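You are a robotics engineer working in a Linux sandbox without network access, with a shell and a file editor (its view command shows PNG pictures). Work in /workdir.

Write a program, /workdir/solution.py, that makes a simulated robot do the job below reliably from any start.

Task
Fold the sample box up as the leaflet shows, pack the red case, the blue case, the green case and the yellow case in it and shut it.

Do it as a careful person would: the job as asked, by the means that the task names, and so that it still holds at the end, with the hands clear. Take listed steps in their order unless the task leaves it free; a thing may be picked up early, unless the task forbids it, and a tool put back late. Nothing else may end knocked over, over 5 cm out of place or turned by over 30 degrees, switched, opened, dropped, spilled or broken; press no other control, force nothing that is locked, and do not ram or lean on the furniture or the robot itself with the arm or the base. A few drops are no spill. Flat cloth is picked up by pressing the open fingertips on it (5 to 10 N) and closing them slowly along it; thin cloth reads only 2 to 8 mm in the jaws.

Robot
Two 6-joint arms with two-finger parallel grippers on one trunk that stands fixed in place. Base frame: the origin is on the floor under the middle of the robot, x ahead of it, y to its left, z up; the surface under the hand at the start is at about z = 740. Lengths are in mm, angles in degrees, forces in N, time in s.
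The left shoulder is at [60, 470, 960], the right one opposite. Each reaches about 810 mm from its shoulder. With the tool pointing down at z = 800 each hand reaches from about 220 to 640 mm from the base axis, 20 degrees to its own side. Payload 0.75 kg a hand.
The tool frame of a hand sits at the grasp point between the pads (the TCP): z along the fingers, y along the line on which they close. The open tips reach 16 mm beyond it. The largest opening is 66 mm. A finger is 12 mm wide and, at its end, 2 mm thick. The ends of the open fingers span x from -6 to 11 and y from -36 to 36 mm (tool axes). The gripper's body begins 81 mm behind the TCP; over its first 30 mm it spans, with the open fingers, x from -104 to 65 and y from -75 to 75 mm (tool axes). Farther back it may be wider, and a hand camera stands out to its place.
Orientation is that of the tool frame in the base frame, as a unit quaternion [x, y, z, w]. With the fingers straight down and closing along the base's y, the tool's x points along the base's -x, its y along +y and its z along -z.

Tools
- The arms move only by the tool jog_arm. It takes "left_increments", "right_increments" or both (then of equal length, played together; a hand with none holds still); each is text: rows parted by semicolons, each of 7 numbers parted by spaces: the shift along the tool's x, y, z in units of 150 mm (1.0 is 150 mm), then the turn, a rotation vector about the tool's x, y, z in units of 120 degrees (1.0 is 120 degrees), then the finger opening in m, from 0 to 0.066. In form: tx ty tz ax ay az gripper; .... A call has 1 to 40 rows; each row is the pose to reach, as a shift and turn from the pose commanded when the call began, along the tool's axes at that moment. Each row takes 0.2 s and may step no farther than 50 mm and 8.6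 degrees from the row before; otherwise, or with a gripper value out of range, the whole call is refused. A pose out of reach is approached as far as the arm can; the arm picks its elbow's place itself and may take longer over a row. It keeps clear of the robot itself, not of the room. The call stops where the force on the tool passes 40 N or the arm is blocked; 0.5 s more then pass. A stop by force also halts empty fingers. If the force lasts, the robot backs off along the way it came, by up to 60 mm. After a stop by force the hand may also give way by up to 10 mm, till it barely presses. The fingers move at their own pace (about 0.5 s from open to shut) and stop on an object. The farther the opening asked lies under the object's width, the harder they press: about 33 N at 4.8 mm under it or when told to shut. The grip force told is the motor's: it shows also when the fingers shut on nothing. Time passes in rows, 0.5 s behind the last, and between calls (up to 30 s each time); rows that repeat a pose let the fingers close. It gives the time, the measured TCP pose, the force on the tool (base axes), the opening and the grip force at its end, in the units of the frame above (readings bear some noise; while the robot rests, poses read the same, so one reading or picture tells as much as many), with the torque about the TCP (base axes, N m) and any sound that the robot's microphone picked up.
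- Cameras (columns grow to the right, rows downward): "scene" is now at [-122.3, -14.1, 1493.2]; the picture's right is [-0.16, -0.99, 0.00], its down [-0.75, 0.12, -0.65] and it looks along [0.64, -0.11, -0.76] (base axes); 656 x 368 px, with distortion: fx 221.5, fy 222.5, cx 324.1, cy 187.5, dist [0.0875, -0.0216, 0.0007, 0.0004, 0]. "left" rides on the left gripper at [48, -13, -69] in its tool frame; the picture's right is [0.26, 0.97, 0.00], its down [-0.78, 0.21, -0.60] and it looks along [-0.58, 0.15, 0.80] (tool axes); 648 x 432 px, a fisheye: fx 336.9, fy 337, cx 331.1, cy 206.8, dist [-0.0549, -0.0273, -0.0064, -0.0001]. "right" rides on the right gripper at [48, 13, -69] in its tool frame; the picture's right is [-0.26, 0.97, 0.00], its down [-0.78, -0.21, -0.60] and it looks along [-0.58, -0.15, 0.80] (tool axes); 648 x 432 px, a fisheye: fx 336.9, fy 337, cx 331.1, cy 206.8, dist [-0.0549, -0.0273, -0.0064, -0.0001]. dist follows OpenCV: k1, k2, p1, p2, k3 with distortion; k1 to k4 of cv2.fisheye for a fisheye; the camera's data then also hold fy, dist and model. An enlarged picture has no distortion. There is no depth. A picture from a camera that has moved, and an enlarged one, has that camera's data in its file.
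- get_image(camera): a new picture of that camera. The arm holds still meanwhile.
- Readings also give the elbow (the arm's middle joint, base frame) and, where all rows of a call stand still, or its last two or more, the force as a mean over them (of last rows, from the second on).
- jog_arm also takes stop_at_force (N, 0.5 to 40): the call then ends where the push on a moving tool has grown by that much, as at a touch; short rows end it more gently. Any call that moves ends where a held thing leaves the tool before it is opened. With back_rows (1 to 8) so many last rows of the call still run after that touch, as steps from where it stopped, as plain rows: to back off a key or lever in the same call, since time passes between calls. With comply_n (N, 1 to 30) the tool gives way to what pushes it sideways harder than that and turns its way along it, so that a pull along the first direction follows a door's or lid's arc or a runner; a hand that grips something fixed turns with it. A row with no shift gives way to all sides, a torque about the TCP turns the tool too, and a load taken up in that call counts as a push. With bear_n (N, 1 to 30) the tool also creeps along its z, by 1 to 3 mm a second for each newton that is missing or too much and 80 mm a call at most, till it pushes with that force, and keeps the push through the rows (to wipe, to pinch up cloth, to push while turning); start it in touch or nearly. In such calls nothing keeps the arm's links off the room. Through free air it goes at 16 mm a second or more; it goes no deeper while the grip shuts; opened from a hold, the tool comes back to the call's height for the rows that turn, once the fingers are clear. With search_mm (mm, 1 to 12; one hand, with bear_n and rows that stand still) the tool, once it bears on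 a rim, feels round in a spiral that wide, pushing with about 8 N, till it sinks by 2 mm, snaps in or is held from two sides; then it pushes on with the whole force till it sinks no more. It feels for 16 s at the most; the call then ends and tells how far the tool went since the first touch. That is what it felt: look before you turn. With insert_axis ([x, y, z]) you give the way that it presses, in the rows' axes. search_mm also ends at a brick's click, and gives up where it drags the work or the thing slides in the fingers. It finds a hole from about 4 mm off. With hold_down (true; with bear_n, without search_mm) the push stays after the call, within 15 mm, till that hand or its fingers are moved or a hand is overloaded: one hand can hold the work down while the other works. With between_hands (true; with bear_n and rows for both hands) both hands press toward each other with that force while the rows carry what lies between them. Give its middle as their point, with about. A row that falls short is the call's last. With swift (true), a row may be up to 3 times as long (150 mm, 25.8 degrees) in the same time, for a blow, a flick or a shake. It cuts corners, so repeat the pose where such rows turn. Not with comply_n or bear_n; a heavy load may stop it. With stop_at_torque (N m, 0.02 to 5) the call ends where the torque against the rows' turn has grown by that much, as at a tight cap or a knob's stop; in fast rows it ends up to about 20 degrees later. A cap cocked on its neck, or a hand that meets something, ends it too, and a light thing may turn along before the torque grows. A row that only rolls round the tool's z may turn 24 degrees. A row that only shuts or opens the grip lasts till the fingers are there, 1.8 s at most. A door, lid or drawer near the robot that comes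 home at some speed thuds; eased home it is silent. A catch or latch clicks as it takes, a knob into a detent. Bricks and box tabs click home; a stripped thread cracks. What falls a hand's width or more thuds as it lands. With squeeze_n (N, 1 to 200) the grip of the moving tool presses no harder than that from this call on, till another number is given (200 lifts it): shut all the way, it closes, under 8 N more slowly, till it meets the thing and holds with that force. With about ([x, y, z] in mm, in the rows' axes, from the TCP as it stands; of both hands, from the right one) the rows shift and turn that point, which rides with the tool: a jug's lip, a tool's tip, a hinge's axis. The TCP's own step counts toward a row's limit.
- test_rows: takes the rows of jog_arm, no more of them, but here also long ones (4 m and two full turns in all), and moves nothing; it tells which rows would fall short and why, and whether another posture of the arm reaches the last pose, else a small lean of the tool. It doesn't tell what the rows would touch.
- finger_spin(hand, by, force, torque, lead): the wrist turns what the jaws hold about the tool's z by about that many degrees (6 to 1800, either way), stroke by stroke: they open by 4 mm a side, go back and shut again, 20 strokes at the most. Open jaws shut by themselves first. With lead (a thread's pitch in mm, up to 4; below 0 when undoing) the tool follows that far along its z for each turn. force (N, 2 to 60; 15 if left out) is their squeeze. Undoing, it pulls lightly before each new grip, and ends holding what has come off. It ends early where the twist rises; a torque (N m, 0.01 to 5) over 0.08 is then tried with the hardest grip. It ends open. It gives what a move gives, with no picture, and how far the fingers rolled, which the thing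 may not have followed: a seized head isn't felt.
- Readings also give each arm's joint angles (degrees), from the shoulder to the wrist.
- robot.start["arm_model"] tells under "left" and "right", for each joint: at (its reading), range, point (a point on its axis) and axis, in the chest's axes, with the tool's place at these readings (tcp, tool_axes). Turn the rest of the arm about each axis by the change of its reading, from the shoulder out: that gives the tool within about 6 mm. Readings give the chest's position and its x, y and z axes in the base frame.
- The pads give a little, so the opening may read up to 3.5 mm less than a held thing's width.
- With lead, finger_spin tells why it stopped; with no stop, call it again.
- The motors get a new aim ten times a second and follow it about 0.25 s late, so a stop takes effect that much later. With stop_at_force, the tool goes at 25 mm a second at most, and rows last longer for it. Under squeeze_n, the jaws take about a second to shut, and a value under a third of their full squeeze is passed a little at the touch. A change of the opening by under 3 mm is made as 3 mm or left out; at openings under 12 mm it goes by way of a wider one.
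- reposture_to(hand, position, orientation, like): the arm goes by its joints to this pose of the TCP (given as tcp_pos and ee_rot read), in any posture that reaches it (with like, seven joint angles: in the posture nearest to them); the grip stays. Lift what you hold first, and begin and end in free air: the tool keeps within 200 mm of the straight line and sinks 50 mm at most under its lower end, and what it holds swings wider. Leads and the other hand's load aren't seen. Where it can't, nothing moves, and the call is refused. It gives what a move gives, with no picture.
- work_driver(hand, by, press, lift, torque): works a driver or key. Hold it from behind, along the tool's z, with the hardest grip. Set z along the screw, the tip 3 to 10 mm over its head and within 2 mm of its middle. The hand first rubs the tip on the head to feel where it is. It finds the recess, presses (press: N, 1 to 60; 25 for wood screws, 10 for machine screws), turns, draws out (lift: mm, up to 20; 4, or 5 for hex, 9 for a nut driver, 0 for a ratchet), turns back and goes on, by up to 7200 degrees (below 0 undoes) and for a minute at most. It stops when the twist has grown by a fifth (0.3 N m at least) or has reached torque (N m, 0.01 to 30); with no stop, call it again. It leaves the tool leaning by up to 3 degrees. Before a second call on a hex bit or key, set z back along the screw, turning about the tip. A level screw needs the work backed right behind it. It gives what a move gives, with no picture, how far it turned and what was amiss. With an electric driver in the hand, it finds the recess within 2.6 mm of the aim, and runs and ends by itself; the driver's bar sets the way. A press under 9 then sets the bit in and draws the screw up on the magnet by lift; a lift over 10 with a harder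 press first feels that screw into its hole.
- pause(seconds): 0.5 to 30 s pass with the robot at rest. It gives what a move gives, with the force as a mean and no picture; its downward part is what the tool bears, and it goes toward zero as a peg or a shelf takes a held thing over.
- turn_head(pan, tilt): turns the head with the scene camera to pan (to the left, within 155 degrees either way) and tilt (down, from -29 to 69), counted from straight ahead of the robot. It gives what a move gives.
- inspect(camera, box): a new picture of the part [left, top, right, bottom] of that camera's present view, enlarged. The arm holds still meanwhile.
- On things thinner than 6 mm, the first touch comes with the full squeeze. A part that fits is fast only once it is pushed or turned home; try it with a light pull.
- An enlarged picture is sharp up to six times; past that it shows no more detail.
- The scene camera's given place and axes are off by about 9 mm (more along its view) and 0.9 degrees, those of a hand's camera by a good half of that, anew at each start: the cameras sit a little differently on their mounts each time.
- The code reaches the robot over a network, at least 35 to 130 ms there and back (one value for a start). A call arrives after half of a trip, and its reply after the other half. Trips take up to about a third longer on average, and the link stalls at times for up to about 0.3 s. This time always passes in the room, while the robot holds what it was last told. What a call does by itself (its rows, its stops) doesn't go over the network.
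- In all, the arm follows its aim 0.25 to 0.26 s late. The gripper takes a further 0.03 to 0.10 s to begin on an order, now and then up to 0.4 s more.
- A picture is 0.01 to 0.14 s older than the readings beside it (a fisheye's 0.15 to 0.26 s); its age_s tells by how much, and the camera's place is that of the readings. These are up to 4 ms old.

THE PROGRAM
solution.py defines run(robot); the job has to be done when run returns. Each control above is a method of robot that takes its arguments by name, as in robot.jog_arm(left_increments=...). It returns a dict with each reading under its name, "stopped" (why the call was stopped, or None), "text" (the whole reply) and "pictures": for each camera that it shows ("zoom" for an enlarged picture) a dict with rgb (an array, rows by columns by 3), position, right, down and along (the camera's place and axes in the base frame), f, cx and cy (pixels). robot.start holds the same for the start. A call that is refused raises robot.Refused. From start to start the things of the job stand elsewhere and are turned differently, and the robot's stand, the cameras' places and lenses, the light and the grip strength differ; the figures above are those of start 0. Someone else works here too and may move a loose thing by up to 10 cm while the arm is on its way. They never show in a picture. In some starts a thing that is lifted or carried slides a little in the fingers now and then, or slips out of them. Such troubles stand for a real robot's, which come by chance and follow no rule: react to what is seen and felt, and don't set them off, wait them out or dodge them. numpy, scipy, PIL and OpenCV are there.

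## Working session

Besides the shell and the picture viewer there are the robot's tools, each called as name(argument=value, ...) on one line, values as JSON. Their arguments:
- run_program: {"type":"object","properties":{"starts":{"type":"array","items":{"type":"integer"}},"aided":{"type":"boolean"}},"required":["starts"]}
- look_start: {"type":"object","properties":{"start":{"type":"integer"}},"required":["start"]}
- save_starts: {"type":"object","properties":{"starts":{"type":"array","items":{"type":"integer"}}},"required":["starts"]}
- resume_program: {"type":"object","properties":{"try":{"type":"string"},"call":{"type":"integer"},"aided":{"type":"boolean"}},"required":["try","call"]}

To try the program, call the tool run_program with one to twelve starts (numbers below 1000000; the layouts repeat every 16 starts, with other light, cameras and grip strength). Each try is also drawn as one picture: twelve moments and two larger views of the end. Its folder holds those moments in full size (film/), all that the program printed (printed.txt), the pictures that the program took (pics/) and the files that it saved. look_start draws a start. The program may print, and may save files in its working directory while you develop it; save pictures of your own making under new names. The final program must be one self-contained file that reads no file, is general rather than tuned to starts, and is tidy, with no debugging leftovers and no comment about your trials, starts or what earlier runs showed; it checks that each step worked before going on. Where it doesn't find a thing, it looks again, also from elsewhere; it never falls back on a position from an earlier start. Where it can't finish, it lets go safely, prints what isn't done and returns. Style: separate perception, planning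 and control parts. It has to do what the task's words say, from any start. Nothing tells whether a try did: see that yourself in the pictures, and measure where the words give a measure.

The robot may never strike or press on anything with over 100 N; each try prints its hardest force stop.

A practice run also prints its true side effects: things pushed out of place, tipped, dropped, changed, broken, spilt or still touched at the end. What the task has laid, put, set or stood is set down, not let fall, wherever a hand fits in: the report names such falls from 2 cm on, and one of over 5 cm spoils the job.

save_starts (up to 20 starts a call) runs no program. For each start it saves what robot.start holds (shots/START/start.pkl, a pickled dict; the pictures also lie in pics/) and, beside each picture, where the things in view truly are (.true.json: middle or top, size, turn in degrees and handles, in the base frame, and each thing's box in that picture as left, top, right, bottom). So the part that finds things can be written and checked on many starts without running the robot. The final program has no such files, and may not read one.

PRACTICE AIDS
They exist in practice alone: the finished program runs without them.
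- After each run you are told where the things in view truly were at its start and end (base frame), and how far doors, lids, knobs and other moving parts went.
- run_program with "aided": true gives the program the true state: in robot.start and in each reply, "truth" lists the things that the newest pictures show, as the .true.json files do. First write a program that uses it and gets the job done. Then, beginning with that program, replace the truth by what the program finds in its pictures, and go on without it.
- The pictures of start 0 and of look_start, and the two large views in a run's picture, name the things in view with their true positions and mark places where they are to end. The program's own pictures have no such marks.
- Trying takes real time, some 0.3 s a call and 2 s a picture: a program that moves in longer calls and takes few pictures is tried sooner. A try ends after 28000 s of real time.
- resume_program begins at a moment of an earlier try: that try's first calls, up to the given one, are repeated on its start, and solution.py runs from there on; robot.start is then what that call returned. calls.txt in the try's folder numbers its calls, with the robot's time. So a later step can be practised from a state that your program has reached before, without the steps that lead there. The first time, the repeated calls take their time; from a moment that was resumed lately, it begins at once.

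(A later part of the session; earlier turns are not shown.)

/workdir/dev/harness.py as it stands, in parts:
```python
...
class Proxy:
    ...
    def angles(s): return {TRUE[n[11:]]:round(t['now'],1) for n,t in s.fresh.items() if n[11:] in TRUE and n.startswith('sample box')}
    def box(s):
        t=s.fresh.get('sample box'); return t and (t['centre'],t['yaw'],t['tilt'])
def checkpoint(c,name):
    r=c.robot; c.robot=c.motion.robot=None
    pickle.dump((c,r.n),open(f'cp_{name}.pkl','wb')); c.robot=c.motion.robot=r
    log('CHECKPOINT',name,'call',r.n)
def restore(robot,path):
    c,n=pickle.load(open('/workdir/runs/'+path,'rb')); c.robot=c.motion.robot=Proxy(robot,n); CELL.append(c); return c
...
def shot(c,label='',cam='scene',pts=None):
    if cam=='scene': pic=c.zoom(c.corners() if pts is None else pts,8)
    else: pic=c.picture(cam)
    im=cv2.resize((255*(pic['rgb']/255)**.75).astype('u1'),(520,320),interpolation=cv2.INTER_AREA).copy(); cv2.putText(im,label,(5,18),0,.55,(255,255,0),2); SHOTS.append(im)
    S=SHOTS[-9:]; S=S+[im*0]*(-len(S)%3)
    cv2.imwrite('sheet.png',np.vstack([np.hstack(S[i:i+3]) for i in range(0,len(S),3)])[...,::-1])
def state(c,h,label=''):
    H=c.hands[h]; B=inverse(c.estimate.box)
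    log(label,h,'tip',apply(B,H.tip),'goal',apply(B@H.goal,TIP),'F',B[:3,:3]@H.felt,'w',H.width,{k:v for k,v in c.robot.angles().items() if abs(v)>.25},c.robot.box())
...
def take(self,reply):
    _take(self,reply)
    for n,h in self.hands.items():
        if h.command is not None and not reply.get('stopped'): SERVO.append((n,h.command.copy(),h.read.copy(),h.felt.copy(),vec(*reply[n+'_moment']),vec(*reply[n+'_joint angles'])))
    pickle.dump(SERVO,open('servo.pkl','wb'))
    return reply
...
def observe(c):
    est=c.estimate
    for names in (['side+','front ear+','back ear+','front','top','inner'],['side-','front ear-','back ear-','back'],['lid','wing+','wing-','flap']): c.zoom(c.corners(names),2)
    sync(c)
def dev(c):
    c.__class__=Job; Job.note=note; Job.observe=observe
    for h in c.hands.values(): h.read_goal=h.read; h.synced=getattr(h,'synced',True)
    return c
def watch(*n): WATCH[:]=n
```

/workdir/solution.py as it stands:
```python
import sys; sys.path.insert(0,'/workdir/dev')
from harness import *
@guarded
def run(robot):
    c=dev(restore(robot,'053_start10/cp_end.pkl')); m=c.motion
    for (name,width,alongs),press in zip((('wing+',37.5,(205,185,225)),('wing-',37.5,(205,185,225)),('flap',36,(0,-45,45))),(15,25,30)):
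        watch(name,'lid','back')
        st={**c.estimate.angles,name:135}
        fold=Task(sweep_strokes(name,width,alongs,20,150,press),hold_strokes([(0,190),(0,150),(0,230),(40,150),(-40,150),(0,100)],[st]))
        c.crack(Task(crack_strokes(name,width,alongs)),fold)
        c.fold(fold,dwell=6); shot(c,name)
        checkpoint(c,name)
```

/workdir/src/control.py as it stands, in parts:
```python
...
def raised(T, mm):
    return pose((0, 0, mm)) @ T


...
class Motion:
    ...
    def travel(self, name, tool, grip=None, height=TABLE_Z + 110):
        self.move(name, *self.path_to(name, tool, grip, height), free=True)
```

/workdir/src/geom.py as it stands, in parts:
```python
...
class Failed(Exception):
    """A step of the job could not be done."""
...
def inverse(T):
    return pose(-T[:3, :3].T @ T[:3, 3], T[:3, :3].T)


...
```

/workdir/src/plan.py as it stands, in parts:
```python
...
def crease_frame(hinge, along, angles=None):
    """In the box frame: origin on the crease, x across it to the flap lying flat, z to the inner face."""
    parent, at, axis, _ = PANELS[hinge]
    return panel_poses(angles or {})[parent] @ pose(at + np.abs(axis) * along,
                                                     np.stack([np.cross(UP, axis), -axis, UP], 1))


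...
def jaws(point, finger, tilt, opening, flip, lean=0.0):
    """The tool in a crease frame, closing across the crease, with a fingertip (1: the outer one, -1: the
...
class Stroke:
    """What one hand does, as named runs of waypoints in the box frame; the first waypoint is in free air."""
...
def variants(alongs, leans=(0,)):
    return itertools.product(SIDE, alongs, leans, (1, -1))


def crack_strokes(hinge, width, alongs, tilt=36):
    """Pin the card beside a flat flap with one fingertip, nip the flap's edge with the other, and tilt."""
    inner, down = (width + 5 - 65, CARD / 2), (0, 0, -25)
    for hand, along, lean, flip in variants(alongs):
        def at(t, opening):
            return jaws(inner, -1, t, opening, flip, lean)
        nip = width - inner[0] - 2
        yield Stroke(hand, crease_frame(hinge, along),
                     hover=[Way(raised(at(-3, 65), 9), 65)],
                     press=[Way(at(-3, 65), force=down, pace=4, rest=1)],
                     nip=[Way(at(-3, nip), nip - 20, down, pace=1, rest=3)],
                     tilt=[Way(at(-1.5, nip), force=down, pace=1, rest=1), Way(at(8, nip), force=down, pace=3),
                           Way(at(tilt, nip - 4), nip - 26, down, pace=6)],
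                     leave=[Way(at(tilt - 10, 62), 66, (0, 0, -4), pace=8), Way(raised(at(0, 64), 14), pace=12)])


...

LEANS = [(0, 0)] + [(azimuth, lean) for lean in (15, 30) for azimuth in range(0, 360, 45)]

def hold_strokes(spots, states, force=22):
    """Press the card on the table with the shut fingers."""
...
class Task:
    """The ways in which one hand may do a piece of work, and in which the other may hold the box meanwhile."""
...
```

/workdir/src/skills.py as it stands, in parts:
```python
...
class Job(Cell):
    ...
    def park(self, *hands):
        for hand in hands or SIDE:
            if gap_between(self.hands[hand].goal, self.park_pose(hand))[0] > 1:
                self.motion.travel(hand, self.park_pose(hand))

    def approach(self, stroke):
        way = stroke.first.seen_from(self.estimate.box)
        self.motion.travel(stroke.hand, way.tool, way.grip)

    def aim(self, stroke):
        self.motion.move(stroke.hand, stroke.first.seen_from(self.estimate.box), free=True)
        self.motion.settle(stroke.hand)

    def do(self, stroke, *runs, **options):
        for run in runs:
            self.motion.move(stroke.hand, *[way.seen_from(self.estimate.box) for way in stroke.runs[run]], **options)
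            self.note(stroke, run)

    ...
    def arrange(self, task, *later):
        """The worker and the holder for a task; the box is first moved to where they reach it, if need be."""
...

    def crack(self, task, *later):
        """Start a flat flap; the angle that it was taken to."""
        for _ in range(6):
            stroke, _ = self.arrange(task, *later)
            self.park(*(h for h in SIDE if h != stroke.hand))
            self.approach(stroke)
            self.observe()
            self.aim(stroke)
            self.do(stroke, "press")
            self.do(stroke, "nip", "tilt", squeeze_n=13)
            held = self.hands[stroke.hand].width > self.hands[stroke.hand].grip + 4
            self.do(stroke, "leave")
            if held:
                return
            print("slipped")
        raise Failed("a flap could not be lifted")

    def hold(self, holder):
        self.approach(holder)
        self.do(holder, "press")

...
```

resume_program(try="053_start10", call=458, aided=true)

```text
start 10: the program ran to its end; ended at 753 s after 92 calls; force stops 0; side effects: none; picture: runs/054_start10/film.png
truly, at the start (base frame, mm): sample box middle [357.0, -25.0, 741.0], turned -8.0 degrees; red case middle [339.0, -344.0, 749.0], turned -161.0 degrees; sample box inside top [357.0, -24.0, 743.0], turned -8.0 degrees; blue case middle [377.0, -268.0, 749.0], turned 156.0 degrees; green case middle [276.0, 315.0, 749.0], turned 180.0 degrees; yellow case middle [474.0, 343.0, 749.0], turned -114.0 degrees; sample box inner wall middle [337.0, -174.0, 741.0], turned to 0.0 degrees (shut 90.0, open 0.0); sample box wall top middle [340.0, -149.0, 741.0], turned to -0.0 degrees (shut 90.0, open 0.0); sample box front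 wall middle [343.0, -124.0, 741.0], turned to -0.0 degrees (shut 90.0, open 0.0); sample box right front ear middle [456.0, -141.0, 741.0], turned to -0.0 degrees (shut 90.0, open 0.0); sample box lid middle [383.0, 166.0, 741.0], turned to 0.0 degrees (shut 90.0, open 0.0); sample box left front ear middle [230.0, -111.0, 741.0], turned to -0.0 degrees (shut 90.0, open 0.0); sample box right side middle [470.0, -41.0, 741.0], turned to 0.0 degrees (shut 90.0, open 0.0); sample box lid flap middle [395.0, 255.0, 741.0], turned to 0.0 degrees (shut 90.0, open 0.0); sample box left lid wing middle [280.0, 183.0, 741.0], turned to 0.0 degrees (shut 90.0, open 0.0); sample box back wall middle [370.0, 73.0, 741.0], turned to -0.0 degrees (shut 90.0, open 0.0)
truly, at the end (base frame, mm): sample box middle [338.0, 9.0, 742.0], turned -8.0 degrees; red case middle [339.0, -344.0, 749.0], turned -161.0 degrees; sample box inside top [338.0, 11.0, 743.0], turned -8.0 degrees; blue case middle [377.0, -268.0, 749.0], turned 156.0 degrees; green case middle [276.0, 315.0, 749.0], turned 180.0 degrees; yellow case middle [474.0, 343.0, 749.0], turned -114.0 degrees; sample box right lid wing middle [462.0, 190.0, 755.0], turned to 52.9 degrees (shut 90.0, open 0.0); sample box lid middle [365.0, 201.0, 741.0], turned to 0.1 degrees (shut 90.0, open 0.0); sample box right back ear middle [415.0, 77.0, 764.0], turned to 79.7 degrees (shut 90.0, open 0.0); sample box lid flap middle [378.0, 289.0, 742.0], turned to 0.8 degrees (shut 90.0, open 0.0); sample box back wall middle [352.0, 108.0, 742.0], turned to -0.2 degrees (shut 90.0, open 0.0); sample box right side middle [429.0, -4.0, 764.0], turned to 89.1 degrees (shut 90.0, open 0.0); sample box left lid wing middle [263.0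, 218.0, 742.0], turned to 1.0 degrees (shut 90.0, open 0.0); sample box left back ear middle [284.0, 96.0, 764.0], turned to 80.0 degrees (shut 90.0, open 0.0); sample box left side middle [248.0, 22.0, 764.0], turned to 91.1 degrees (shut 90.0, open 0.0); sample box inner wall middle [328.0, -60.0, 765.0], turned to 90.4 degrees (shut 90.0, open 0.0)
truly, parts that move: sample box inner wall turns from 90 (shut) to 0 (open) degrees: 0 at the start, 0 to 100.3 on the way, 90.4 at the end; sample box wall top turns from 90 (shut) to 0 (open) degrees: -0 at the start, -0 to 88.8 on the way, 88.8 at the end; sample box front wall turns from 90 (shut) to 0 (open) degrees: -0 at the start, -0 to 90.6 on the way, 89.3 at the end; sample box right front ear turns from 90 (shut) to 0 (open) degrees: -0 at the start, -0 to -0 on the way, -0 at the end; sample box lid turns from 90 (shut) to 0 (open) degrees: 0 at the start, 0 to 0.4 on the way, 0.1 at the end; sample box left front ear turns from 90 (shut) to 0 (open) degrees: -0 at the start, -0 to 89.6 on the way, 89.6 at the end; sample box right side turns from 90 (shut) to 0 (open) degrees: 0 at the start, 0 to 89.1 on the way, 89.1 at the end; sample box lid flap turns from 90 (shut) to 0 (open) degrees: 0 at the start, 0 to 0.8 on the way, 0.8 at the end
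```

```bash
cd /workdir; d=$(ls -d runs/*/ | tail -1); cat ${d}out.txt | cut -c1-220; cp ${d}sheet.png s.png
```

```text
sync  147 238 [376.3   0.4 -15.3] ([372.0, 0.0, 742.0], -16.0, 0) front:89 top:89 inner:90 side+:89 fe+:80 be+:80 side-:91 fe-:90 be-:80
   l press tip [ 7.9  0.5 -0.8] off [-2.1  0.5 -0.5] F [-7.3  2.4 22.8] w 63.6 {'wing+': 0.2, 'lid': 0.0, 'back': -0.0} [372.0, 0.0, 742.0]
   l nip tip [ 9.7  0.4 -1.3] off [ 3.2  0.4 -1.1] F [ 5.1 -1.7 17.5] w 54.4 {'wing+': 0.9, 'lid': 0.1, 'back': -0.1} [373.0, -1.0, 742.0]
   l tilt tip [-7.1  0.5 10.3] off [-6.5  0.5 -6.9] F [-5.3  0.3 19.2] w 31.2 {'wing+': 8.4, 'lid': 0.2, 'back': -0.2} [371.0, 0.0, 742.0]
   l leave tip [ 9.3  3.3 14.4] off [-0.2  3.3 -1. ] F [-2.8  1.2  0.6] w 66.0 {'wing+': 8.4, 'lid': 0.0, 'back': -0.0} [369.0, 2.0, 742.0]
slipped
sync  150 241 [373.3   3.  -14.2] ([369.0, 2.0, 742.0], -15.0, 0) front:89 top:89 inner:90 side+:89 fe+:80 be+:80 wing+:8 side-:91 fe-:90 be-:80
   l press tip [ 7.1  2.  -0.7] off [-2.9  2.  -0.4] F [-6.1  3.1 22.9] w 64.8 {'wing+': 8.4, 'lid': 0.0, 'back': -0.0} [369.0, 2.0, 742.0]
   l nip tip [ 9.4  1.9 -1. ] off [ 2.9  1.9 -0.9] F [ 3.6  0.5 19.2] w 54.4 {'wing+': 9.2, 'lid': 0.1, 'back': -0.1} [370.0, 2.0, 742.0]
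   l tilt tip [-1.   3.9 12. ] off [-0.3  3.9 -5.3] F [ 5.6 -1.8 14.1] w 33.8 {'wing+': 42.5, 'lid': 0.4, 'back': -0.5} [362.0, 2.0, 742.0]
   l leave tip [ 9.9  2.2 14.9] off [ 0.4  2.2 -0.5] F [-3.7  1.   1. ] w 65.6 {'wing+': 19.5, 'lid': 0.0, 'back': -0.0} [357.0, 3.0, 742.0]
slipped
sync  144 232 [362.1   3.8 -10.8] ([357.0, 3.0, 742.0], -11.0, 0) front:89 top:89 inner:90 side+:89 fe+:80 be+:80 wing+:20 side-:91 fe-:90 be-:80
   l press tip [ 7.5  1.6 -0.8] off [-2.4  1.6 -0.5] F [-4.8  1.8 21.1] w 65.0 {'wing+': 19.5, 'lid': 0.0, 'back': -0.0} [357.0, 3.0, 742.0]
   l nip tip [ 9.5  1.5 -0.8] off [ 3.   1.5 -0.7] F [ 6.3 -1.1 18.9] w 51.4 {'wing+': 20.3, 'lid': 0.1, 'back': -0.1} [359.0, 2.0, 742.0]
   l tilt tip [-3.4  4.7 11.6] off [-2.8  4.7 -5.6] F [ 4.7 -2.2  9.9] w 32.4 {'wing+': 64.2, 'lid': 0.1, 'back': -0.1} [351.0, 5.0, 742.0]
   l leave tip [ 9.8  1.3 15.8] off [0.3 1.3 0.4] F [-2.7  0.9 -0.1] w 66.0 {'wing+': 28.7, 'lid': 0.0, 'back': -0.0} [346.0, 5.0, 742.0]
slipped
sync  149 257 [351.    5.9  -8.4] ([346.0, 5.0, 742.0], -9.0, 0) front:89 top:89 inner:90 side+:89 fe+:80 be+:80 wing+:29 side-:91 fe-:90 be-:80
   l press tip [ 6.8  2.  -0.7] off [-3.1  2.  -0.4] F [-5.8  2.6 21.8] w 65.2 {'wing+': 28.7, 'lid': 0.0, 'back': -0.0} [346.0, 5.0, 742.0]
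   l nip tip [ 3.9  1.9 -1. ] off [-2.5  1.9 -0.9] F [-0.1  1.8 22.2] w 40.2 {'wing+': 47.7, 'lid': 0.1, 'back': -0.1} [348.0, 5.0, 742.0]
   l tilt tip [-3.4  0.6 10.9] off [-2.7  0.6 -6.4] F [ 5.1 -2.7 10.9] w 31.8 {'wing+': 96.1, 'lid': 0.1, 'back': -0.1} [348.0, 5.0, 742.0]
   l leave tip [10.   1.3 15.7] off [0.5 1.3 0.3] F [-2.4  1.5  0.8] w 65.8 {'wing+': 46.7, 'lid': 0.2, 'back': -0.3} [343.0, 6.0, 742.0]
slipped
sync  148 255 [347.8   7.1  -8.4] ([343.0, 6.0, 742.0], -9.0, 0) front:89 top:89 inner:90 side+:89 fe+:80 be+:80 wing+:47 side-:91 fe-:90 be-:80
   l press tip [ 7.8  1.3 -0.6] off [-2.2  1.3 -0.3] F [-3.8  0.9 21.2] w 65.0 {'wing+': 46.7, 'lid': 0.2, 'back': -0.3} [343.0, 6.0, 742.0]
   l nip tip [ 3.7  1.2 -1.1] off [-2.8  1.2 -0.9] F [-0.2  1.3 21.3] w 39.2 {'wing+': 49.5, 'lid': 0.1, 'back': -0.1} [346.0, 6.0, 742.0]
   l tilt tip [-3.7  0.  11.1] off [-3.1  0.  -6.2] F [ 5.1 -2.4 10.9] w 30.8 {'wing+': 97.2, 'lid': 0.1, 'back': -0.1} [346.0, 6.0, 742.0]
   l leave tip [ 9.1 -0.2 14.5] off [-0.4 -0.2 -0.9] F [-2.   1.1 -0.4] w 65.6 {'wing+': 50.5, 'lid': 0.0, 'back': -0.1} [340.0, 8.0, 742.0]
slipped
sync  143 254 [345.    8.7  -8.3] ([340.0, 8.0, 742.0], -9.0, 0) front:89 top:89 inner:90 side+:89 fe+:80 be+:80 wing+:50 side-:91 fe-:90 be-:80
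   l press tip [ 6.9  1.5 -0.5] off [-3.   1.5 -0.2] F [-4.7  1.8 22.8] w 64.8 {'wing+': 50.5, 'lid': 0.0, 'back': -0.1} [340.0, 8.0, 742.0]
   l nip tip [ 3.5  1.7 -0.8] off [-3.   1.7 -0.7] F [-1.1  1.4 23.5] w 39.6 {'wing+': 50.4, 'lid': 0.1, 'back': -0.1} [343.0, 7.0, 742.0]
   l tilt tip [-4.7  0.6 11. ] off [-4.   0.6 -6.3] F [ 3.  -2.6 13. ] w 30.4 {'wing+': 97.9, 'lid': 0.0, 'back': -0.1} [343.0, 8.0, 742.0]
   l leave tip [ 8.7  0.3 15. ] off [-0.8  0.3 -0.4] F [-2.5  1.  -0.1] w 66.0 {'wing+': 52.9, 'lid': 0.1, 'back': -0.2} [338.0, 9.0, 742.0]
slipped
Traceback (most recent call last):
  File "/workdir/dev/harness.py", line 44, in run
    try: f(robot)
         ~^^^^^^^
  File "solution.py", line 10, in run
    c.crack(Task(crack_strokes(name,width,alongs)),fold)
    ~~~~~~~^^^^^^^^^^^^^^^^^^^^^^^^^^^^^^^^^^^^^^^^^^^^^
  File "/workdir/src/skills.py", line 95, in crack
    raise Failed("a flap could not be lifted")
geom.Failed: a flap could not be lifted

CHECKPOINT end call 550cp: cannot stat 'runs/054_start10/sheet.png': No such file or directory
```

```bash
cd /workdir; python - <<'E'
s=open('src/plan.py').read()
s=s.replace("inner, down = (width + 5 - 65, CARD / 2), (0, 0, -25)","inner, down = (width + 5 - 65, CARD / 2), (0, 0, -31)")
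open('src/plan.py','w').write(s)
s=open('src/skills.py').read()
a=s.index("    def crack(self"); b=s.index("    def hold(self")
s=s[:a]+'''    def crack(self, hinge, task, *later):
        """Start a flat flap."""
        for _ in range(6):
            stroke, _ = self.arrange(task, *later)
            self.park(*(h for h in SIDE if h != stroke.hand))
            self.approach(stroke)
            self.observe()
            self.aim(stroke)
            self.do(stroke, "press")
            self.do(stroke, "nip", "tilt", squeeze_n=7.5)
            print("grasp", self.motion.reply[stroke.hand + "_grasp_force"])
            self.do(stroke, "leave")
            self.observe()
            if self.estimate.angles[hinge] > 11:
                return
        raise Failed("a flap could not be lifted")

'''+s[b:]
open('src/skills.py','w').write(s)
E
sed -i 's/c.crack(Task/c.crack(name,Task/' solution.py
```

```text
(no output)
```

resume_program(try="053_start10", call=458, aided=true)

```text
start 10: the program ran to its end; ended at 900 s after 164 calls; force stops 0; side effects: none; picture: runs/055_start10/film.png
truly, at the start (base frame, mm): sample box middle [357.0, -25.0, 741.0], turned -8.0 degrees; red case middle [339.0, -344.0, 749.0], turned -161.0 degrees; sample box inside top [357.0, -24.0, 743.0], turned -8.0 degrees; blue case middle [377.0, -268.0, 749.0], turned 156.0 degrees; green case middle [276.0, 315.0, 749.0], turned 180.0 degrees; yellow case middle [474.0, 343.0, 749.0], turned -114.0 degrees; sample box inner wall middle [337.0, -174.0, 741.0], turned to 0.0 degrees (shut 90.0, open 0.0); sample box wall top middle [340.0, -149.0, 741.0], turned to -0.0 degrees (shut 90.0, open 0.0); sample box front wall middle [343.0, -124.0, 741.0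], turned to -0.0 degrees (shut 90.0, open 0.0); sample box right front ear middle [456.0, -141.0, 741.0], turned to -0.0 degrees (shut 90.0, open 0.0); sample box lid middle [383.0, 166.0, 741.0], turned to 0.0 degrees (shut 90.0, open 0.0); sample box left front ear middle [230.0, -111.0, 741.0], turned to -0.0 degrees (shut 90.0, open 0.0); sample box right side middle [470.0, -41.0, 741.0], turned to 0.0 degrees (shut 90.0, open 0.0); sample box lid flap middle [395.0, 255.0, 741.0], turned to 0.0 degrees (shut 90.0, open 0.0); sample box left lid wing middle [280.0, 183.0, 741.0], turned to 0.0 degrees (shut 90.0, open 0.0); sample box back wall middle [370.0, 73.0, 741.0], turned to -0.0 degrees (shut 90.0, open 0.0)
truly, at the end (base frame, mm): sample box middle [375.0, -7.0, 741.0], turned -14.0 degrees; red case middle [339.0, -344.0, 749.0], turned -161.0 degrees; sample box inside top [375.0, -5.0, 743.0], turned -14.0 degrees; blue case middle [377.0, -268.0, 749.0], turned 156.0 degrees; green case middle [276.0, 315.0, 749.0], turned 180.0 degrees; yellow case middle [474.0, 343.0, 749.0], turned -114.0 degrees; sample box left lid wing middle [340.0, 204.0, 758.0], turned to 96.9 degrees (shut 90.0, open 0.0); sample box lid flap middle [438.0, 247.0, 759.0], turned to 102.2 degrees (shut 90.0, open 0.0); sample box lid middle [421.0, 181.0, 742.0], turned to 0.0 degrees (shut 90.0, open 0.0); sample box left back ear middle [329.0, 85.0, 764.0], turned to 80.0 degrees (shut 90.0, open 0.0); sample box right lid wing middle [503.0, 164.0, 758.0], turned to 101.9 degrees (shut 90.0, open 0.0); sample box wall top middle [357.0, -78.0, 787.0], turned to 88.6 degrees (shut 90.0, open 0.0); sample box front wall middle [356.0, -81.0, 764.0], turned to 89.3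 degrees (shut 90.0, open 0.0); sample box inner wall middle [358.0, -74.0, 765.0], turned to 90.5 degrees (shut 90.0, open 0.0); sample box left front ear middle [296.0, -63.0, 764.0], turned to 89.6 degrees (shut 90.0, open 0.0); sample box back wall middle [399.0, 90.0, 741.0], turned to -0.0 degrees (shut 90.0, open 0.0)
truly, parts that move: sample box inner wall turns from 90 (shut) to 0 (open) degrees: 0 at the start, 0 to 90.5 on the way, 90.5 at the end; sample box wall top turns from 90 (shut) to 0 (open) degrees: -0 at the start, -0 to 88.8 on the way, 88.6 at the end; sample box front wall turns from 90 (shut) to 0 (open) degrees: -0 at the start, -0 to 89.3 on the way, 89.3 at the end; sample box right front ear turns from 90 (shut) to 0 (open) degrees: -0 at the start, -0 to -0 on the way, -0 at the end; sample box lid turns from 90 (shut) to 0 (open) degrees: 0 at the start, 0 to 0.2 on the way, 0 at the end; sample box left front ear turns from 90 (shut) to 0 (open) degrees: -0 at the start, -0 to 89.6 on the way, 89.6 at the end; sample box right side turns from 90 (shut) to 0 (open) degrees: 0 at the start, 0 to 89.1 on the way, 89.1 at the end; sample box lid flap turns from 90 (shut) to 0 (open) degrees: 0 at the start, 0 to 172 on the way, 102.2 at the end
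```

```bash
cd /workdir; d=$(ls -d runs/*/ | tail -1); cat ${d}out.txt | sed 's/front:89.*be+:80//' | cut -c1-200; cp ${d}sheet.png s.png
```

```text
sync  146 238 [376.4   0.4 -15.3] ([372.0, 0.0, 742.0], -16.0, 0)  side-:91 fe-:90 be-:80
   l press tip [ 8.1  2.4 -1.2] off [-1.9  2.4 -0.9] F [-5.4  1.5 27.4] w 63.2 {'wing+': 0.2, 'lid': 0.0, 'back': -0.0} [372.0, 0.0, 742.0]
   l nip tip [ 9.3  2.5 -1.3] off [ 2.8  2.5 -1.2] F [ 6.3 -0.8 23.2] w 54.8 {'wing+': 0.3, 'lid': 0.1, 'back': -0.1} [373.0, -1.0, 742.0]
   l tilt tip [-6.4  2.  10.5] off [-5.8  2.  -6.8] F [-6.   1.1 27.8] w 31.8 {'wing+': 7.8, 'lid': 0.1, 'back': -0.2} [373.0, -1.0, 742.0]
grasp 0.1
   l leave tip [ 8.6  2.5 14.3] off [-0.9  2.5 -1.1] F [-3.1  1.4 -0.4] w 66.0 {'wing+': 7.8, 'lid': 0.0, 'back': -0.0} [369.0, 1.0, 742.0]
sync  152 241 [374.    1.7 -14.6] ([369.0, 1.0, 742.0], -15.0, 0)  wing+:8 side-:91 fe-:90 be-:80
sync  147 237 [374.    1.6 -14.6] ([369.0, 1.0, 742.0], -15.0, 0)  wing+:8 side-:91 fe-:90 be-:80
   l press tip [ 7.6  1.  -1. ] off [-2.3  1.  -0.7] F [-3.4  1.8 28. ] w 64.8 {'wing+': 7.8, 'lid': 0.0, 'back': -0.0} [369.0, 1.0, 742.0]
   l nip tip [ 8.8  1.  -1.2] off [ 2.3  1.  -1.1] F [ 8.1 -1.4 23. ] w 56.4 {'wing+': 8.1, 'lid': 0.1, 'back': -0.1} [371.0, 0.0, 742.0]
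   l tilt tip [-1.8  0.9 15.1] off [-1.2  0.9 -2.2] F [ 5.6 -1.1 18.6] w 45.6 {'wing+': 66.9, 'lid': 0.2, 'back': -0.2} [370.0, 1.0, 742.0]
grasp 6.4
   l leave tip [ 8.5  2.3 14.4] off [-1.   2.3 -1. ] F [-2.8  0.3  1.2] w 66.0 {'wing+': 31.6, 'lid': 0.0, 'back': -0.0} [367.0, 2.0, 742.0]
sync  149 238 [372.    3.2 -13.8] ([367.0, 2.0, 742.0], -14.0, 0)  wing+:32 side-:91 fe-:90 be-:80
   r press tip [-1.5 97.4  4.3] off [-1.5 -2.6 -1.1] F [-1.2 -2.1 20.7] w 0.0 {'wing+': 31.6, 'lid': -0.0, 'back': 0.0} [367.0, 2.0, 741.0]
sync  125 162 [371.8   2.9 -13.9] ([367.0, 2.0, 741.0], -14.0, 0)  wing+:32 side-:91 fe-:90 be-:80
   l fold tip [-54.3  -3.2  17.3] off [ 0.1 -3.2  3.4] F [ 4.  -1.3  2.4] w 66.0 {'wing+': 138.4, 'lid': -0.0, 'back': 0.0} [368.0, 2.0, 741.0]
   l press tip [-65.9  -1.1   5.9] off [-11.5  -1.1  -8.1] F [ 5.1 -0.1  4.4] w 66.0 {'wing+': 172.0, 'lid': -0.0, 'back': 0.0} [368.0, 2.0, 741.0]
   l leave tip [-18.3   2.   52. ] off [0.3 2.  0.9] F [-0.2  0.  -0.6] w 66.0 {'wing+': 102.0, 'lid': -0.0, 'back': 0.1} [368.0, 2.0, 741.0]
   r leave tip [ 1.8 97.1 18.6] off [ 1.8 -2.9 -1.8] F [ 1.5  3.2 -1.6] w 0.0 {'wing+': 102.0, 'lid': 0.0, 'back': 0.0} [368.0, 1.0, 741.0]
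sync  137 259 [372.7   1.5 -12.9] ([368.0, 1.0, 741.0], -13.0, 0)  wing+:102 side-:91 fe-:90 be-:80
CHECKPOINT wing+ call 525
sync  63 182 [372.9   1.8 -12.9] ([368.0, 1.0, 741.0], -13.0, 0)  wing+:102 side-:91 fe-:90 be-:80
   l press tip [14.5 -2.8  0.1] off [ 4.6 -2.8  0.4] F [ 2.6 -3.3 35.2] w 65.4 {'wing-': 0.7, 'lid': 0.1, 'back': -0.1} [368.0, 1.0, 742.0]
   l nip tip [10.3 -2.9 -0. ] off [ 3.9 -2.9  0.1] F [ 4.4 -2.2 24.8] w 54.8 {'wing-': 0.9, 'lid': 0.1, 'back': -0.1} [367.0, 1.0, 742.0]
   l tilt tip [ 2.5 -3.6 15.5] off [ 3.1 -3.6 -1.7] F [ 5.5 -3.6 25.6] w 46.8 {'wing-': 58.3, 'lid': 0.1, 'back': -0.1} [367.0, 1.0, 742.0]
grasp 7.0
   l leave tip [10.4  0.8 15.9] off [0.9 0.8 0.5] F [-1.2  0.1 -2. ] w 65.6 {'wing-': 25.9, 'lid': 0.1, 'back': -0.1} [371.0, -4.0, 742.0]
sync  48 174 [375.9  -2.6 -13.2] ([371.0, -4.0, 742.0], -14.0, 0)  wing+:102 side-:91 fe-:90 be-:80 wing-:26
   r press tip [-1.  96.5  4.3] off [-1.  -3.5 -1.1] F [-0.5 -1.9 20.4] w 0.0 {'wing-': 25.9, 'lid': -0.0, 'back': 0.0} [371.0, -4.0, 741.0]
sync  40 107 [376.6  -3.4 -13. ] ([371.0, -4.0, 741.0], -14.0, 0)  wing+:102 side-:91 fe-:90 be-:80 wing-:26
   l fold tip [-54.7   0.4  12.5] off [-0.3  0.4 -1.5] F [ 2.4 -0.4  4.5] w 65.6 {'wing-': 151.3, 'lid': -0.0, 'back': 0.0} [371.0, -4.0, 741.0]
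   l press tip [-57.1  -1.6   7.9] off [-2.7 -1.6 -6.1] F [4.1 1.6 4.2] w 66.0 {'wing-': 163.0, 'lid': -0.0, 'back': 0.0} [371.0, -4.0, 741.0]
   l leave tip [-19.2   0.4  51.5] off [-0.6  0.4  0.5] F [-0.5  0.8 -2.3] w 65.6 {'wing-': 97.0, 'lid': 0.0, 'back': 0.1} [371.0, -4.0, 741.0]
   r leave tip [ 1.  95.3 15.9] off [ 1.  -4.7 -4.5] F [-0.4  1.4 -0.7] w 0.0 {'wing-': 97.0, 'lid': 0.0, 'back': 0.0} [371.0, -5.0, 741.0]
sync  106 252 [375.4  -3.7 -13.6] ([371.0, -5.0, 741.0], -14.0, 0)  wing+:102 side-:91 fe-:90 be-:80 wing-:97
CHECKPOINT wing- call 573
sync  72 206 [375.2  -4.2 -13.6] ([371.0, -5.0, 741.0], -14.0, 0)  wing+:102 side-:91 fe-:90 be-:80 wing-:97
   l press tip [10.3  5.5 -0.4] off [ 1.8  5.5 -0.1] F [-0.4  2.9 29.9] w 65.2 {'flap': 0.3, 'lid': 0.0, 'back': 0.0} [371.0, -5.0, 741.0]
   l nip tip [13.8  5.  -0.7] off [ 8.8  5.  -0.5] F [ 5.6  5.4 31.9] w 58.0 {'flap': 0.3, 'lid': 0.0, 'back': -0.0} [373.0, 0.0, 742.0]
   l tilt tip [-1.4  4.8 11.5] off [ 0.7  4.8 -5.8] F [ 2.2  3.2 20.5] w 34.8 {'flap': 20.9, 'lid': 0.0, 'back': -0.1} [373.0, 0.0, 741.0]
grasp 0.1
   l leave tip [10.5 -0.9 16.4] off [ 2.5 -0.9  1. ] F [-1.  -1.5 -1.5] w 65.8 {'flap': 20.9, 'lid': 0.1, 'back': -0.1} [375.0, -6.0, 742.0]
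sync  71 204 [379.4  -5.6 -13.7] ([375.0, -6.0, 742.0], -14.0, 0)  wing+:102 side-:91 fe-:90 be-:80 wing-:97
   r press tip [-0.8 96.4  4.2] off [-0.8 -3.6 -1.2] F [-0.7 -6.1 21.7] w 0.0 {'flap': None, 'lid': -0.0, 'back': 0.1} [375.0, -6.0, 741.0]
sync  51 130 [379.7  -4.8 -13.7] ([375.0, -6.0, 741.0], -14.0, 0)  wing+:102 side-:91 fe-:90 be-:80 wing-:97
   l fold tip [-54.5  -1.8  14.3] off [-1.4 -1.8  1.1] F [2.  0.4 4.7] w 66.0 {'flap': 147.6, 'lid': -0.0, 'back': 0.1} [375.0, -6.0, 741.0]
   l press tip [-65.5   8.    5.4] off [-12.4   8.   -7.8] F [ 3.8 -4.2  8.2] w 66.0 {'flap': 172.0, 'lid': -0.0, 'back': 0.1} [375.0, -6.0, 741.0]
   l leave tip [-18.5  -0.6  49.7] off [ 0.1 -0.6 -0.4] F [-0.3 -0.3 -1.2] w 65.8 {'flap': 102.2, 'lid': -0.0, 'back': 0.1} [375.0, -6.0, 741.0]
   r leave tip [  0.3 100.4  22.7] off [0.3 0.4 2.3] F [-0.  -0.3 -1.8] w 0.0 {'flap': None, 'lid': 0.0, 'back': -0.0} [375.0, -7.0, 741.0]
sync  85 248 [378.5  -4.3 -13.8] ([375.0, -7.0, 741.0], -14.0, 0)  wing+:102 side-:91 fe-:90 be-:80 wing-:97
CHECKPOINT flap call 622
CHECKPOINT end call 622
```

```bash
cd /workdir; python - <<'E'
s=open('src/plan.py').read()
a=s.index("LEANS = [(0, 0)]")
s=s[:a]+'''def lift_strokes(flap, angle=30):
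    """Pinch the standing lid flap and raise the lid by it, so that the back wall stays off the table."""
    for hand, along, lean, flip in variants((0, -45, 45), (0, 15, -15)):
        def at(back, opening, up=0.0):
            frame = crease_frame("flap", along, {"back": back})
            point = (ry(-flap) @ (20 + up, 0, -opening / 2))[::2]
            T = frame @ jaws(point, 1, flap - 90 - back * 0.7, opening, flip, lean)
            return inverse(crease_frame("flap", along)) @ T
        yield Stroke(hand, crease_frame("flap", along), cost=abs(lean) + abs(along) / 9,
                     hover=[Way(at(0, 36, 26), 36)],
                     pinch=[Way(at(0, 36), pace=10), Way(at(0, CARD), 0, rest=3)],
                     lift=[Way(at(a, CARD), pace=12) for a in (angle / 3, angle / 1.5, angle, angle / 1.5, angle * 0.42)],
                     leave=[Way(at(angle * 0.42, 30), 30, rest=1), Way(at(angle * 0.42, 30, 35))])


def lid_strokes(start):
    """With the shut fingers behind the lid, raise the back wall and carry the lid over and down."""
    reach = FLAP_V - WALL_V
    for hand, along, lean, flip in variants((0, -40, 40), (0, 15, -15)):
        def at(point, push=(0, 0, 0), pace=10):
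            return Way(jaws(point, -1, -30, -3, flip, lean), 0, push, pace)

        def behind(lid, radius):
            return (ry(-90 - lid) @ (radius, 0, -CARD / 2))[::2] + (0, WALL_H)
        end = (ry(-start) @ (reach + CARD / 2, 0, 0))[::2]
        rise = [at((ry(-a) @ (reach + CARD / 2, 0, 0))[::2] - (1.5, 15), ry(-a) @ (0, 0, 1.2), 15)
                for a in np.linspace(start, 80, 9)]
        yield Stroke(hand, crease_frame("back", along), cost=abs(lean),
                     hover=[at(end + (14, 12))],
                     fold=[at(end + (14, -15))] + rise + [at(behind(0, 120))],
                     over=[at(behind(*state), ry(-90 - state[0]) @ (0, 0, 2.5)) for state in
                           ((8, 100), (18, 85), (30, 85), (42, 88), (54, 92), (66, 96))],
                     shut=[at(behind(78, 100), (0, 0, -3), 5), at(behind(90, 104), (0, 0, -4), 5)],
                     press=[at(behind(90, 104), (0, 0, -15), 3)],
                     leave=[at(behind(90, 104), pace=5), at(behind(90, 104) + (10, 40))])


def wall_strokes(force=22):
    """Press on the top of the front wall, leaning away from the lid."""
    for hand, along, lean, flip in variants((0, -55, 55), (0, 15, -15)):
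        T = jaws((-2.5, WALL_H + CARD / 2), -1, -35, 0, flip, lean)
        stroke = Stroke(hand, crease_frame("front", along), cost=abs(lean) / 3, hover=[Way(raised(T, 9), 0)],
                        press=[Way(T, force=(0, 0, -force), pace=4, rest=1)], leave=[Way(raised(T, 15), pace=5)])
        stroke.states = ()
        yield stroke


'''+s[a:]
open('src/plan.py','w').write(s)
E
cat > solution.py <<'E'
import sys; sys.path.insert(0,'/workdir/dev')
from harness import *
@guarded
def run(robot):
    c=dev(restore(robot,'055_start10/cp_flap.pkl')); m=c.motion
    watch('back','lid','flap')
    w,h=c.arrange(Task(lid_strokes(12),wall_strokes()))
    t=Task(lift_strokes(102),[h]); l,_=c.arrange(t)
    print(w.hand,h.hand,l.hand,w.frame[:3,3],h.frame[:3,3])
    c.hold(h); c.approach(l); c.aim(l); c.do(l,'pinch',squeeze_n=200); c.do(l,'lift','leave'); c.observe(); shot(c,'lifted')
    checkpoint(c,'lifted')
    c.approach(w); c.aim(w); c.do(w,'fold'); shot(c,'up')
    c.do(w,'over'); shot(c,'over'); checkpoint(c,'over')
    c.do(w,'shut'); shot(c,'shut'); print(m.reply.get('heard')); c.do(w,'press');  print(m.reply.get('heard')); shot(c,'press'); checkpoint(c,'press')
    m.take(c.robot.pause(seconds=8)); c.do(w,'leave'); c.park(w.hand); c.do(h,'leave'); c.park(); c.observe(); shot(c,'end')
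E
```

```text
(no output)
```

resume_program(try="055_start10", call=622, aided=true)

```text
start 10: the program ran to its end; ended at 957 s after 47 calls; force stops 0; side effects: none; picture: runs/056_start10/film.png
truly, at the start (base frame, mm): sample box middle [357.0, -25.0, 741.0], turned -8.0 degrees; red case middle [339.0, -344.0, 749.0], turned -161.0 degrees; sample box inside top [357.0, -24.0, 743.0], turned -8.0 degrees; blue case middle [377.0, -268.0, 749.0], turned 156.0 degrees; green case middle [276.0, 315.0, 749.0], turned 180.0 degrees; yellow case middle [474.0, 343.0, 749.0], turned -114.0 degrees; sample box inner wall middle [337.0, -174.0, 741.0], turned to 0.0 degrees (shut 90.0, open 0.0); sample box wall top middle [340.0, -149.0, 741.0], turned to -0.0 degrees (shut 90.0, open 0.0); sample box front wall middle [343.0, -124.0, 741.0], turned to -0.0 degrees (shut 90.0, open 0.0); sample box right front ear middle [456.0, -141.0, 741.0], turned to -0.0 degrees (shut 90.0, open 0.0); sample box lid middle [383.0, 166.0, 741.0], turned to 0.0 degrees (shut 90.0, open 0.0); sample box left front ear middle [230.0, -111.0, 741.0], turned to -0.0 degrees (shut 90.0, open 0.0); sample box right side middle [470.0, -41.0, 741.0], turned to 0.0 degrees (shut 90.0, open 0.0); sample box lid flap middle [395.0, 255.0, 741.0], turned to 0.0 degrees (shut 90.0, open 0.0); sample box left lid wing middle [280.0, 183.0, 741.0], turned to 0.0 degrees (shut 90.0, open 0.0); sample box back wall middle [370.0, 73.0, 741.0], turned to -0.0 degrees (shut 90.0, open 0.0)
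truly, at the end (base frame, mm): sample box middle [376.0, -5.0, 742.0], turned -14.0 degrees; red case middle [339.0, -344.0, 749.0], turned -161.0 degrees; sample box inside top [376.0, -4.0, 743.0], turned -14.0 degrees; blue case middle [377.0, -268.0, 749.0], turned 156.0 degrees; green case middle [276.0, 315.0, 749.0], turned 180.0 degrees; yellow case middle [474.0, 343.0, 749.0], turned -114.0 degrees; sample box left lid wing middle [340.0, 205.0, 758.0], turned to 96.9 degrees (shut 90.0, open 0.0); sample box lid flap middle [438.0, 248.0, 759.0], turned to 102.2 degrees (shut 90.0, open 0.0); sample box lid middle [422.0, 182.0, 741.0], turned to 0.2 degrees (shut 90.0, open 0.0); sample box left back ear middle [330.0, 86.0, 764.0], turned to 80.2 degrees (shut 90.0, open 0.0); sample box right lid wing middle [504.0, 165.0, 758.0], turned to 101.9 degrees (shut 90.0, open 0.0); sample box wall top middle [358.0, -77.0, 787.0], turned to 88.4 degrees (shut 90.0, open 0.0); sample box front wall middle [358.0, -80.0, 764.0], turned to 89.3 degrees (shut 90.0, open 0.0); sample box inner wall middle [359.0, -73.0, 765.0], turned to 90.7 degrees (shut 90.0, open 0.0); sample box back wall middle [400.0, 91.0, 742.0], turned to -0.3 degrees (shut 90.0, open 0.0); sample box left front ear middle [297.0, -62.0, 764.0], turned to 89.6 degrees (shut 90.0, open 0.0)
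truly, parts that move: sample box inner wall turns from 90 (shut) to 0 (open) degrees: 0 at the start, 0 to 90.7 on the way, 90.7 at the end; sample box wall top turns from 90 (shut) to 0 (open) degrees: -0 at the start, -0 to 88.8 on the way, 88.4 at the end; sample box front wall turns from 90 (shut) to 0 (open) degrees: -0 at the start, -0 to 90.1 on the way, 89.3 at the end; sample box right front ear turns from 90 (shut) to 0 (open) degrees: -0 at the start, -0 to -0 on the way, -0 at the end; sample box lid turns from 90 (shut) to 0 (open) degrees: 0 at the start, -0.2 to 6 on the way, 0.2 at the end; sample box left front ear turns from 90 (shut) to 0 (open) degrees: -0 at the start, -0 to 89.7 on the way, 89.6 at the end; sample box right side turns from 90 (shut) to 0 (open) degrees: 0 at the start, 0 to 89.1 on the way, 89.1 at the end; sample box lid flap turns from 90 (shut) to 0 (open) degrees: 0 at the start, 0 to 172 on the way, 102.2 at the end
```

```bash
cd /workdir; d=$(ls -d runs/*/ | tail -1); cat ${d}out.txt | sed 's/front:89.*be+:80//' | cut -c1-200; cp ${d}sheet.png s.png
```

```text
left right left [ 0.  76.6  1.4] [  0.  -76.6   1.4]
   r press tip [ 1.1 -2.4 44.9] off [ 3.6 -2.4 -1.6] F [ 1.5 -2.7 21.4] w 0.0 {'back': -0.0, 'lid': 0.0, 'flap': None} [375.0, -7.0, 741.0]
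   l pinch tip [-4.1  0.5 17.4] off [ 0.   0.5 -2.2] F [-2.5 -0.4  0.7] w 1.8 {'back': -0.8, 'lid': -0.1, 'flap': 101.4} [375.0, -5.0, 742.0]
   l lift tip [-9.9 -0.3 58. ] off [ 3.1 -0.3 -1.4] F [-0.5 -1.2  0.5] w 1.8 {'back': 6.0, 'lid': 5.8, 'flap': 92.8} [376.0, -5.0, 743.0]
   l leave tip [-29.5   0.9  93.1] off [-1.3  0.9 -0.1] F [ 0.1 -0.2 -1.6] w 29.8 {'back': -1.4, 'lid': -0.0, 'flap': 93.0} [376.0, -5.0, 743.0]
sync  80 198 [381.4  -1.8 -13.9] ([376.0, -5.0, 743.0], -14.0, 1)  wing+:102 side-:90 fe-:90 be-:80 wing-:97
CHECKPOINT lifted call 642
   l fold tip [  0.2  -0.9 165.1] off [ 0.1 -0.9 -0.7] F [ 1.4  1.8 -0.3] w 0.0 {'back': -1.0, 'lid': -0.2, 'flap': None} [376.0, -5.0, 742.0]
   l over tip [-89.6   1.7  83.2] off [-1.2  1.7 -3. ] F [2.2 2.  0.7] w 0.0 {'back': -1.0, 'lid': -0.2, 'flap': None} [376.0, -5.0, 742.0]
CHECKPOINT over call 651
   l shut tip [-103.6    1.5   41.3] off [ 1.7  1.5 -5.9] F [2.  1.9 0.7] w 0.0 {'back': -1.0, 'lid': -0.2, 'flap': None} [376.0, -5.0, 742.0]
None
   l press tip [-98.7   6.7  29.9] off [  6.6   6.7 -17.4] F [ 0.6 -0.5  1.5] w 0.0 {'back': -1.0, 'lid': -0.2, 'flap': None} [376.0, -5.0, 742.0]
None
CHECKPOINT press call 657
   l leave tip [-93.8   0.2  86.6] off [ 1.5  0.2 -0.7] F [-1.8 -1.5 -1.2] w 0.0 {'back': -1.0, 'lid': -0.2, 'flap': None} [376.0, -5.0, 742.0]
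   r leave tip [-2.6  1.9 63.2] off [-0.1  1.9  1.7] F [-0.9  0.4 -1.7] w 0.0 {'back': -0.3, 'lid': None, 'flap': None} [376.0, -5.0, 742.0]
sync  82 248 [379.7  -2.8 -13.8] ([376.0, -5.0, 742.0], -14.0, 0)  wing+:102 side-:90 fe-:90 be-:80 wing-:97
CHECKPOINT end call 669
```

```bash
cd /workdir; sed -i 's/flap - 90 - back \* 0.7/flap - 90/' src/plan.py; python - <<'E'
s=open('/workdir/src/plan.py').read()
s=s.replace('''                     over=[at(behind(*state)''','''                     back=[at((ry(-a) @ (reach + CARD / 2, 0, 0))[::2] - (1.5, 15), pace=15) for a in (75, 60, 46)]
                     + [at((ry(-46) @ (reach, 0, 0))[::2] + (25, 25))],
                     over=[at(behind(*state)''')
open('/workdir/src/plan.py','w').write(s)
E
cat > solution.py <<'E'
import sys; sys.path.insert(0,'/workdir/dev')
from harness import *
@guarded
def run(robot):
    c=dev(restore(robot,'055_start10/cp_flap.pkl')); m=c.motion
    watch('back','lid','flap')
    S=list(lid_strokes(12))
    for s in S: s.runs={k:s.runs[k] for k in ('hover','fold','back')}
    S=[Stroke(s.hand,cost=s.cost,**s.runs) for s in S]
    w,h=c.arrange(Task(S,hold_strokes([(0,-30),(0,-10)],[{**c.estimate.angles,'back':92}])))
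    t=Task(lift_strokes(102),[h]); l,_=c.arrange(t)
    print(w.hand,h.hand,l.hand)
    c.hold(h); c.approach(l); c.aim(l); c.do(l,'pinch',squeeze_n=200); c.do(l,'lift','leave'); c.observe(); shot(c,'lifted')
    c.approach(w); c.aim(w); c.do(w,'fold'); shot(c,'up'); m.take(c.robot.pause(seconds=5)); c.do(w,'back')
    c.do(h,'leave'); c.park(h.hand); c.observe()
    checkpoint(c,'raised')
    w,h=c.arrange(Task(lid_strokes(c.estimate.angles['back']),wall_strokes()))
    c.hold(h); m.travel(w.hand,c.estimate.box@w.first.tool,0,TABLE_Z+190); c.aim(w); c.do(w,'fold'); shot(c,'up')
    c.do(w,'over'); shot(c,'over'); checkpoint(c,'over')
    c.do(w,'shut'); shot(c,'shut'); print(m.reply.get('heard')); c.do(w,'press');  print(m.reply.get('heard')); shot(c,'press'); checkpoint(c,'press')
    m.take(c.robot.pause(seconds=8)); c.do(w,'leave'); c.park(w.hand); c.do(h,'leave'); c.park(); c.observe(); shot(c,'end')
E
```

```text
(no output)
```

resume_program(try="055_start10", call=622, aided=true)

```text
start 10: the program ran to its end; ended at 993 s after 68 calls; force stops 0; side effects: none; picture: runs/057_start10/film.png
truly, at the start (base frame, mm): sample box middle [357.0, -25.0, 741.0], turned -8.0 degrees; red case middle [339.0, -344.0, 749.0], turned -161.0 degrees; sample box inside top [357.0, -24.0, 743.0], turned -8.0 degrees; blue case middle [377.0, -268.0, 749.0], turned 156.0 degrees; green case middle [276.0, 315.0, 749.0], turned 180.0 degrees; yellow case middle [474.0, 343.0, 749.0], turned -114.0 degrees; sample box inner wall middle [337.0, -174.0, 741.0], turned to 0.0 degrees (shut 90.0, open 0.0); sample box wall top middle [340.0, -149.0, 741.0], turned to -0.0 degrees (shut 90.0, open 0.0); sample box front wall middle [343.0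, -124.0, 741.0], turned to -0.0 degrees (shut 90.0, open 0.0); sample box right front ear middle [456.0, -141.0, 741.0], turned to -0.0 degrees (shut 90.0, open 0.0); sample box lid middle [383.0, 166.0, 741.0], turned to 0.0 degrees (shut 90.0, open 0.0); sample box left front ear middle [230.0, -111.0, 741.0], turned to -0.0 degrees (shut 90.0, open 0.0); sample box right side middle [470.0, -41.0, 741.0], turned to 0.0 degrees (shut 90.0, open 0.0); sample box lid flap middle [395.0, 255.0, 741.0], turned to 0.0 degrees (shut 90.0, open 0.0); sample box left lid wing middle [280.0, 183.0, 741.0], turned to 0.0 degrees (shut 90.0, open 0.0); sample box back wall middle [370.0, 73.0, 741.0], turned to -0.0 degrees (shut 90.0, open 0.0)
truly, at the end (base frame, mm): sample box middle [375.0, -6.0, 741.0], turned -14.0 degrees; red case middle [339.0, -344.0, 749.0], turned -161.0 degrees; sample box inside top [376.0, -5.0, 743.0], turned -14.0 degrees; blue case middle [377.0, -268.0, 749.0], turned 156.0 degrees; green case middle [276.0, 315.0, 749.0], turned 180.0 degrees; yellow case middle [474.0, 343.0, 749.0], turned -114.0 degrees; sample box lid flap middle [437.0, 237.0, 798.0], turned to 101.9 degrees (shut 90.0, open 0.0); sample box left lid wing middle [339.0, 198.0, 780.0], turned to 96.9 degrees (shut 90.0, open 0.0); sample box lid middle [422.0, 179.0, 763.0], turned to 13.2 degrees (shut 90.0, open 0.0); sample box right lid wing middle [503.0, 156.0, 780.0], turned to 101.8 degrees (shut 90.0, open 0.0); sample box left back ear middle [330.0, 85.0, 764.0], turned to 80.6 degrees (shut 90.0, open 0.0); sample box wall top middle [357.0, -78.0, 787.0], turned to 88.5 degrees (shut 90.0, open 0.0); sample box front wall middle [357.0, -81.0, 764.0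], turned to 89.3 degrees (shut 90.0, open 0.0); sample box inner wall middle [358.0, -74.0, 765.0], turned to 90.6 degrees (shut 90.0, open 0.0); sample box left front ear middle [296.0, -62.0, 764.0], turned to 89.6 degrees (shut 90.0, open 0.0); sample box back wall middle [400.0, 90.0, 742.0], turned to 2.5 degrees (shut 90.0, open 0.0)
truly, parts that move: sample box inner wall turns from 90 (shut) to 0 (open) degrees: 0 at the start, 0 to 90.6 on the way, 90.6 at the end; sample box wall top turns from 90 (shut) to 0 (open) degrees: -0 at the start, -0 to 88.6 on the way, 88.5 at the end; sample box front wall turns from 90 (shut) to 0 (open) degrees: -0 at the start, -0 to 90.6 on the way, 89.3 at the end; sample box right front ear turns from 90 (shut) to 0 (open) degrees: -0 at the start, -0 to -0 on the way, -0 at the end; sample box lid turns from 90 (shut) to 0 (open) degrees: 0 at the start, -1.2 to 13.2 on the way, 13.2 at the end; sample box left front ear turns from 90 (shut) to 0 (open) degrees: -0 at the start, -0 to 90 on the way, 89.6 at the end; sample box right side turns from 90 (shut) to 0 (open) degrees: 0 at the start, 0 to 89.2 on the way, 89.2 at the end; sample box lid flap turns from 90 (shut) to 0 (open) degrees: 0 at the start, 0 to 102.2 on the way, 101.9 at the end
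```

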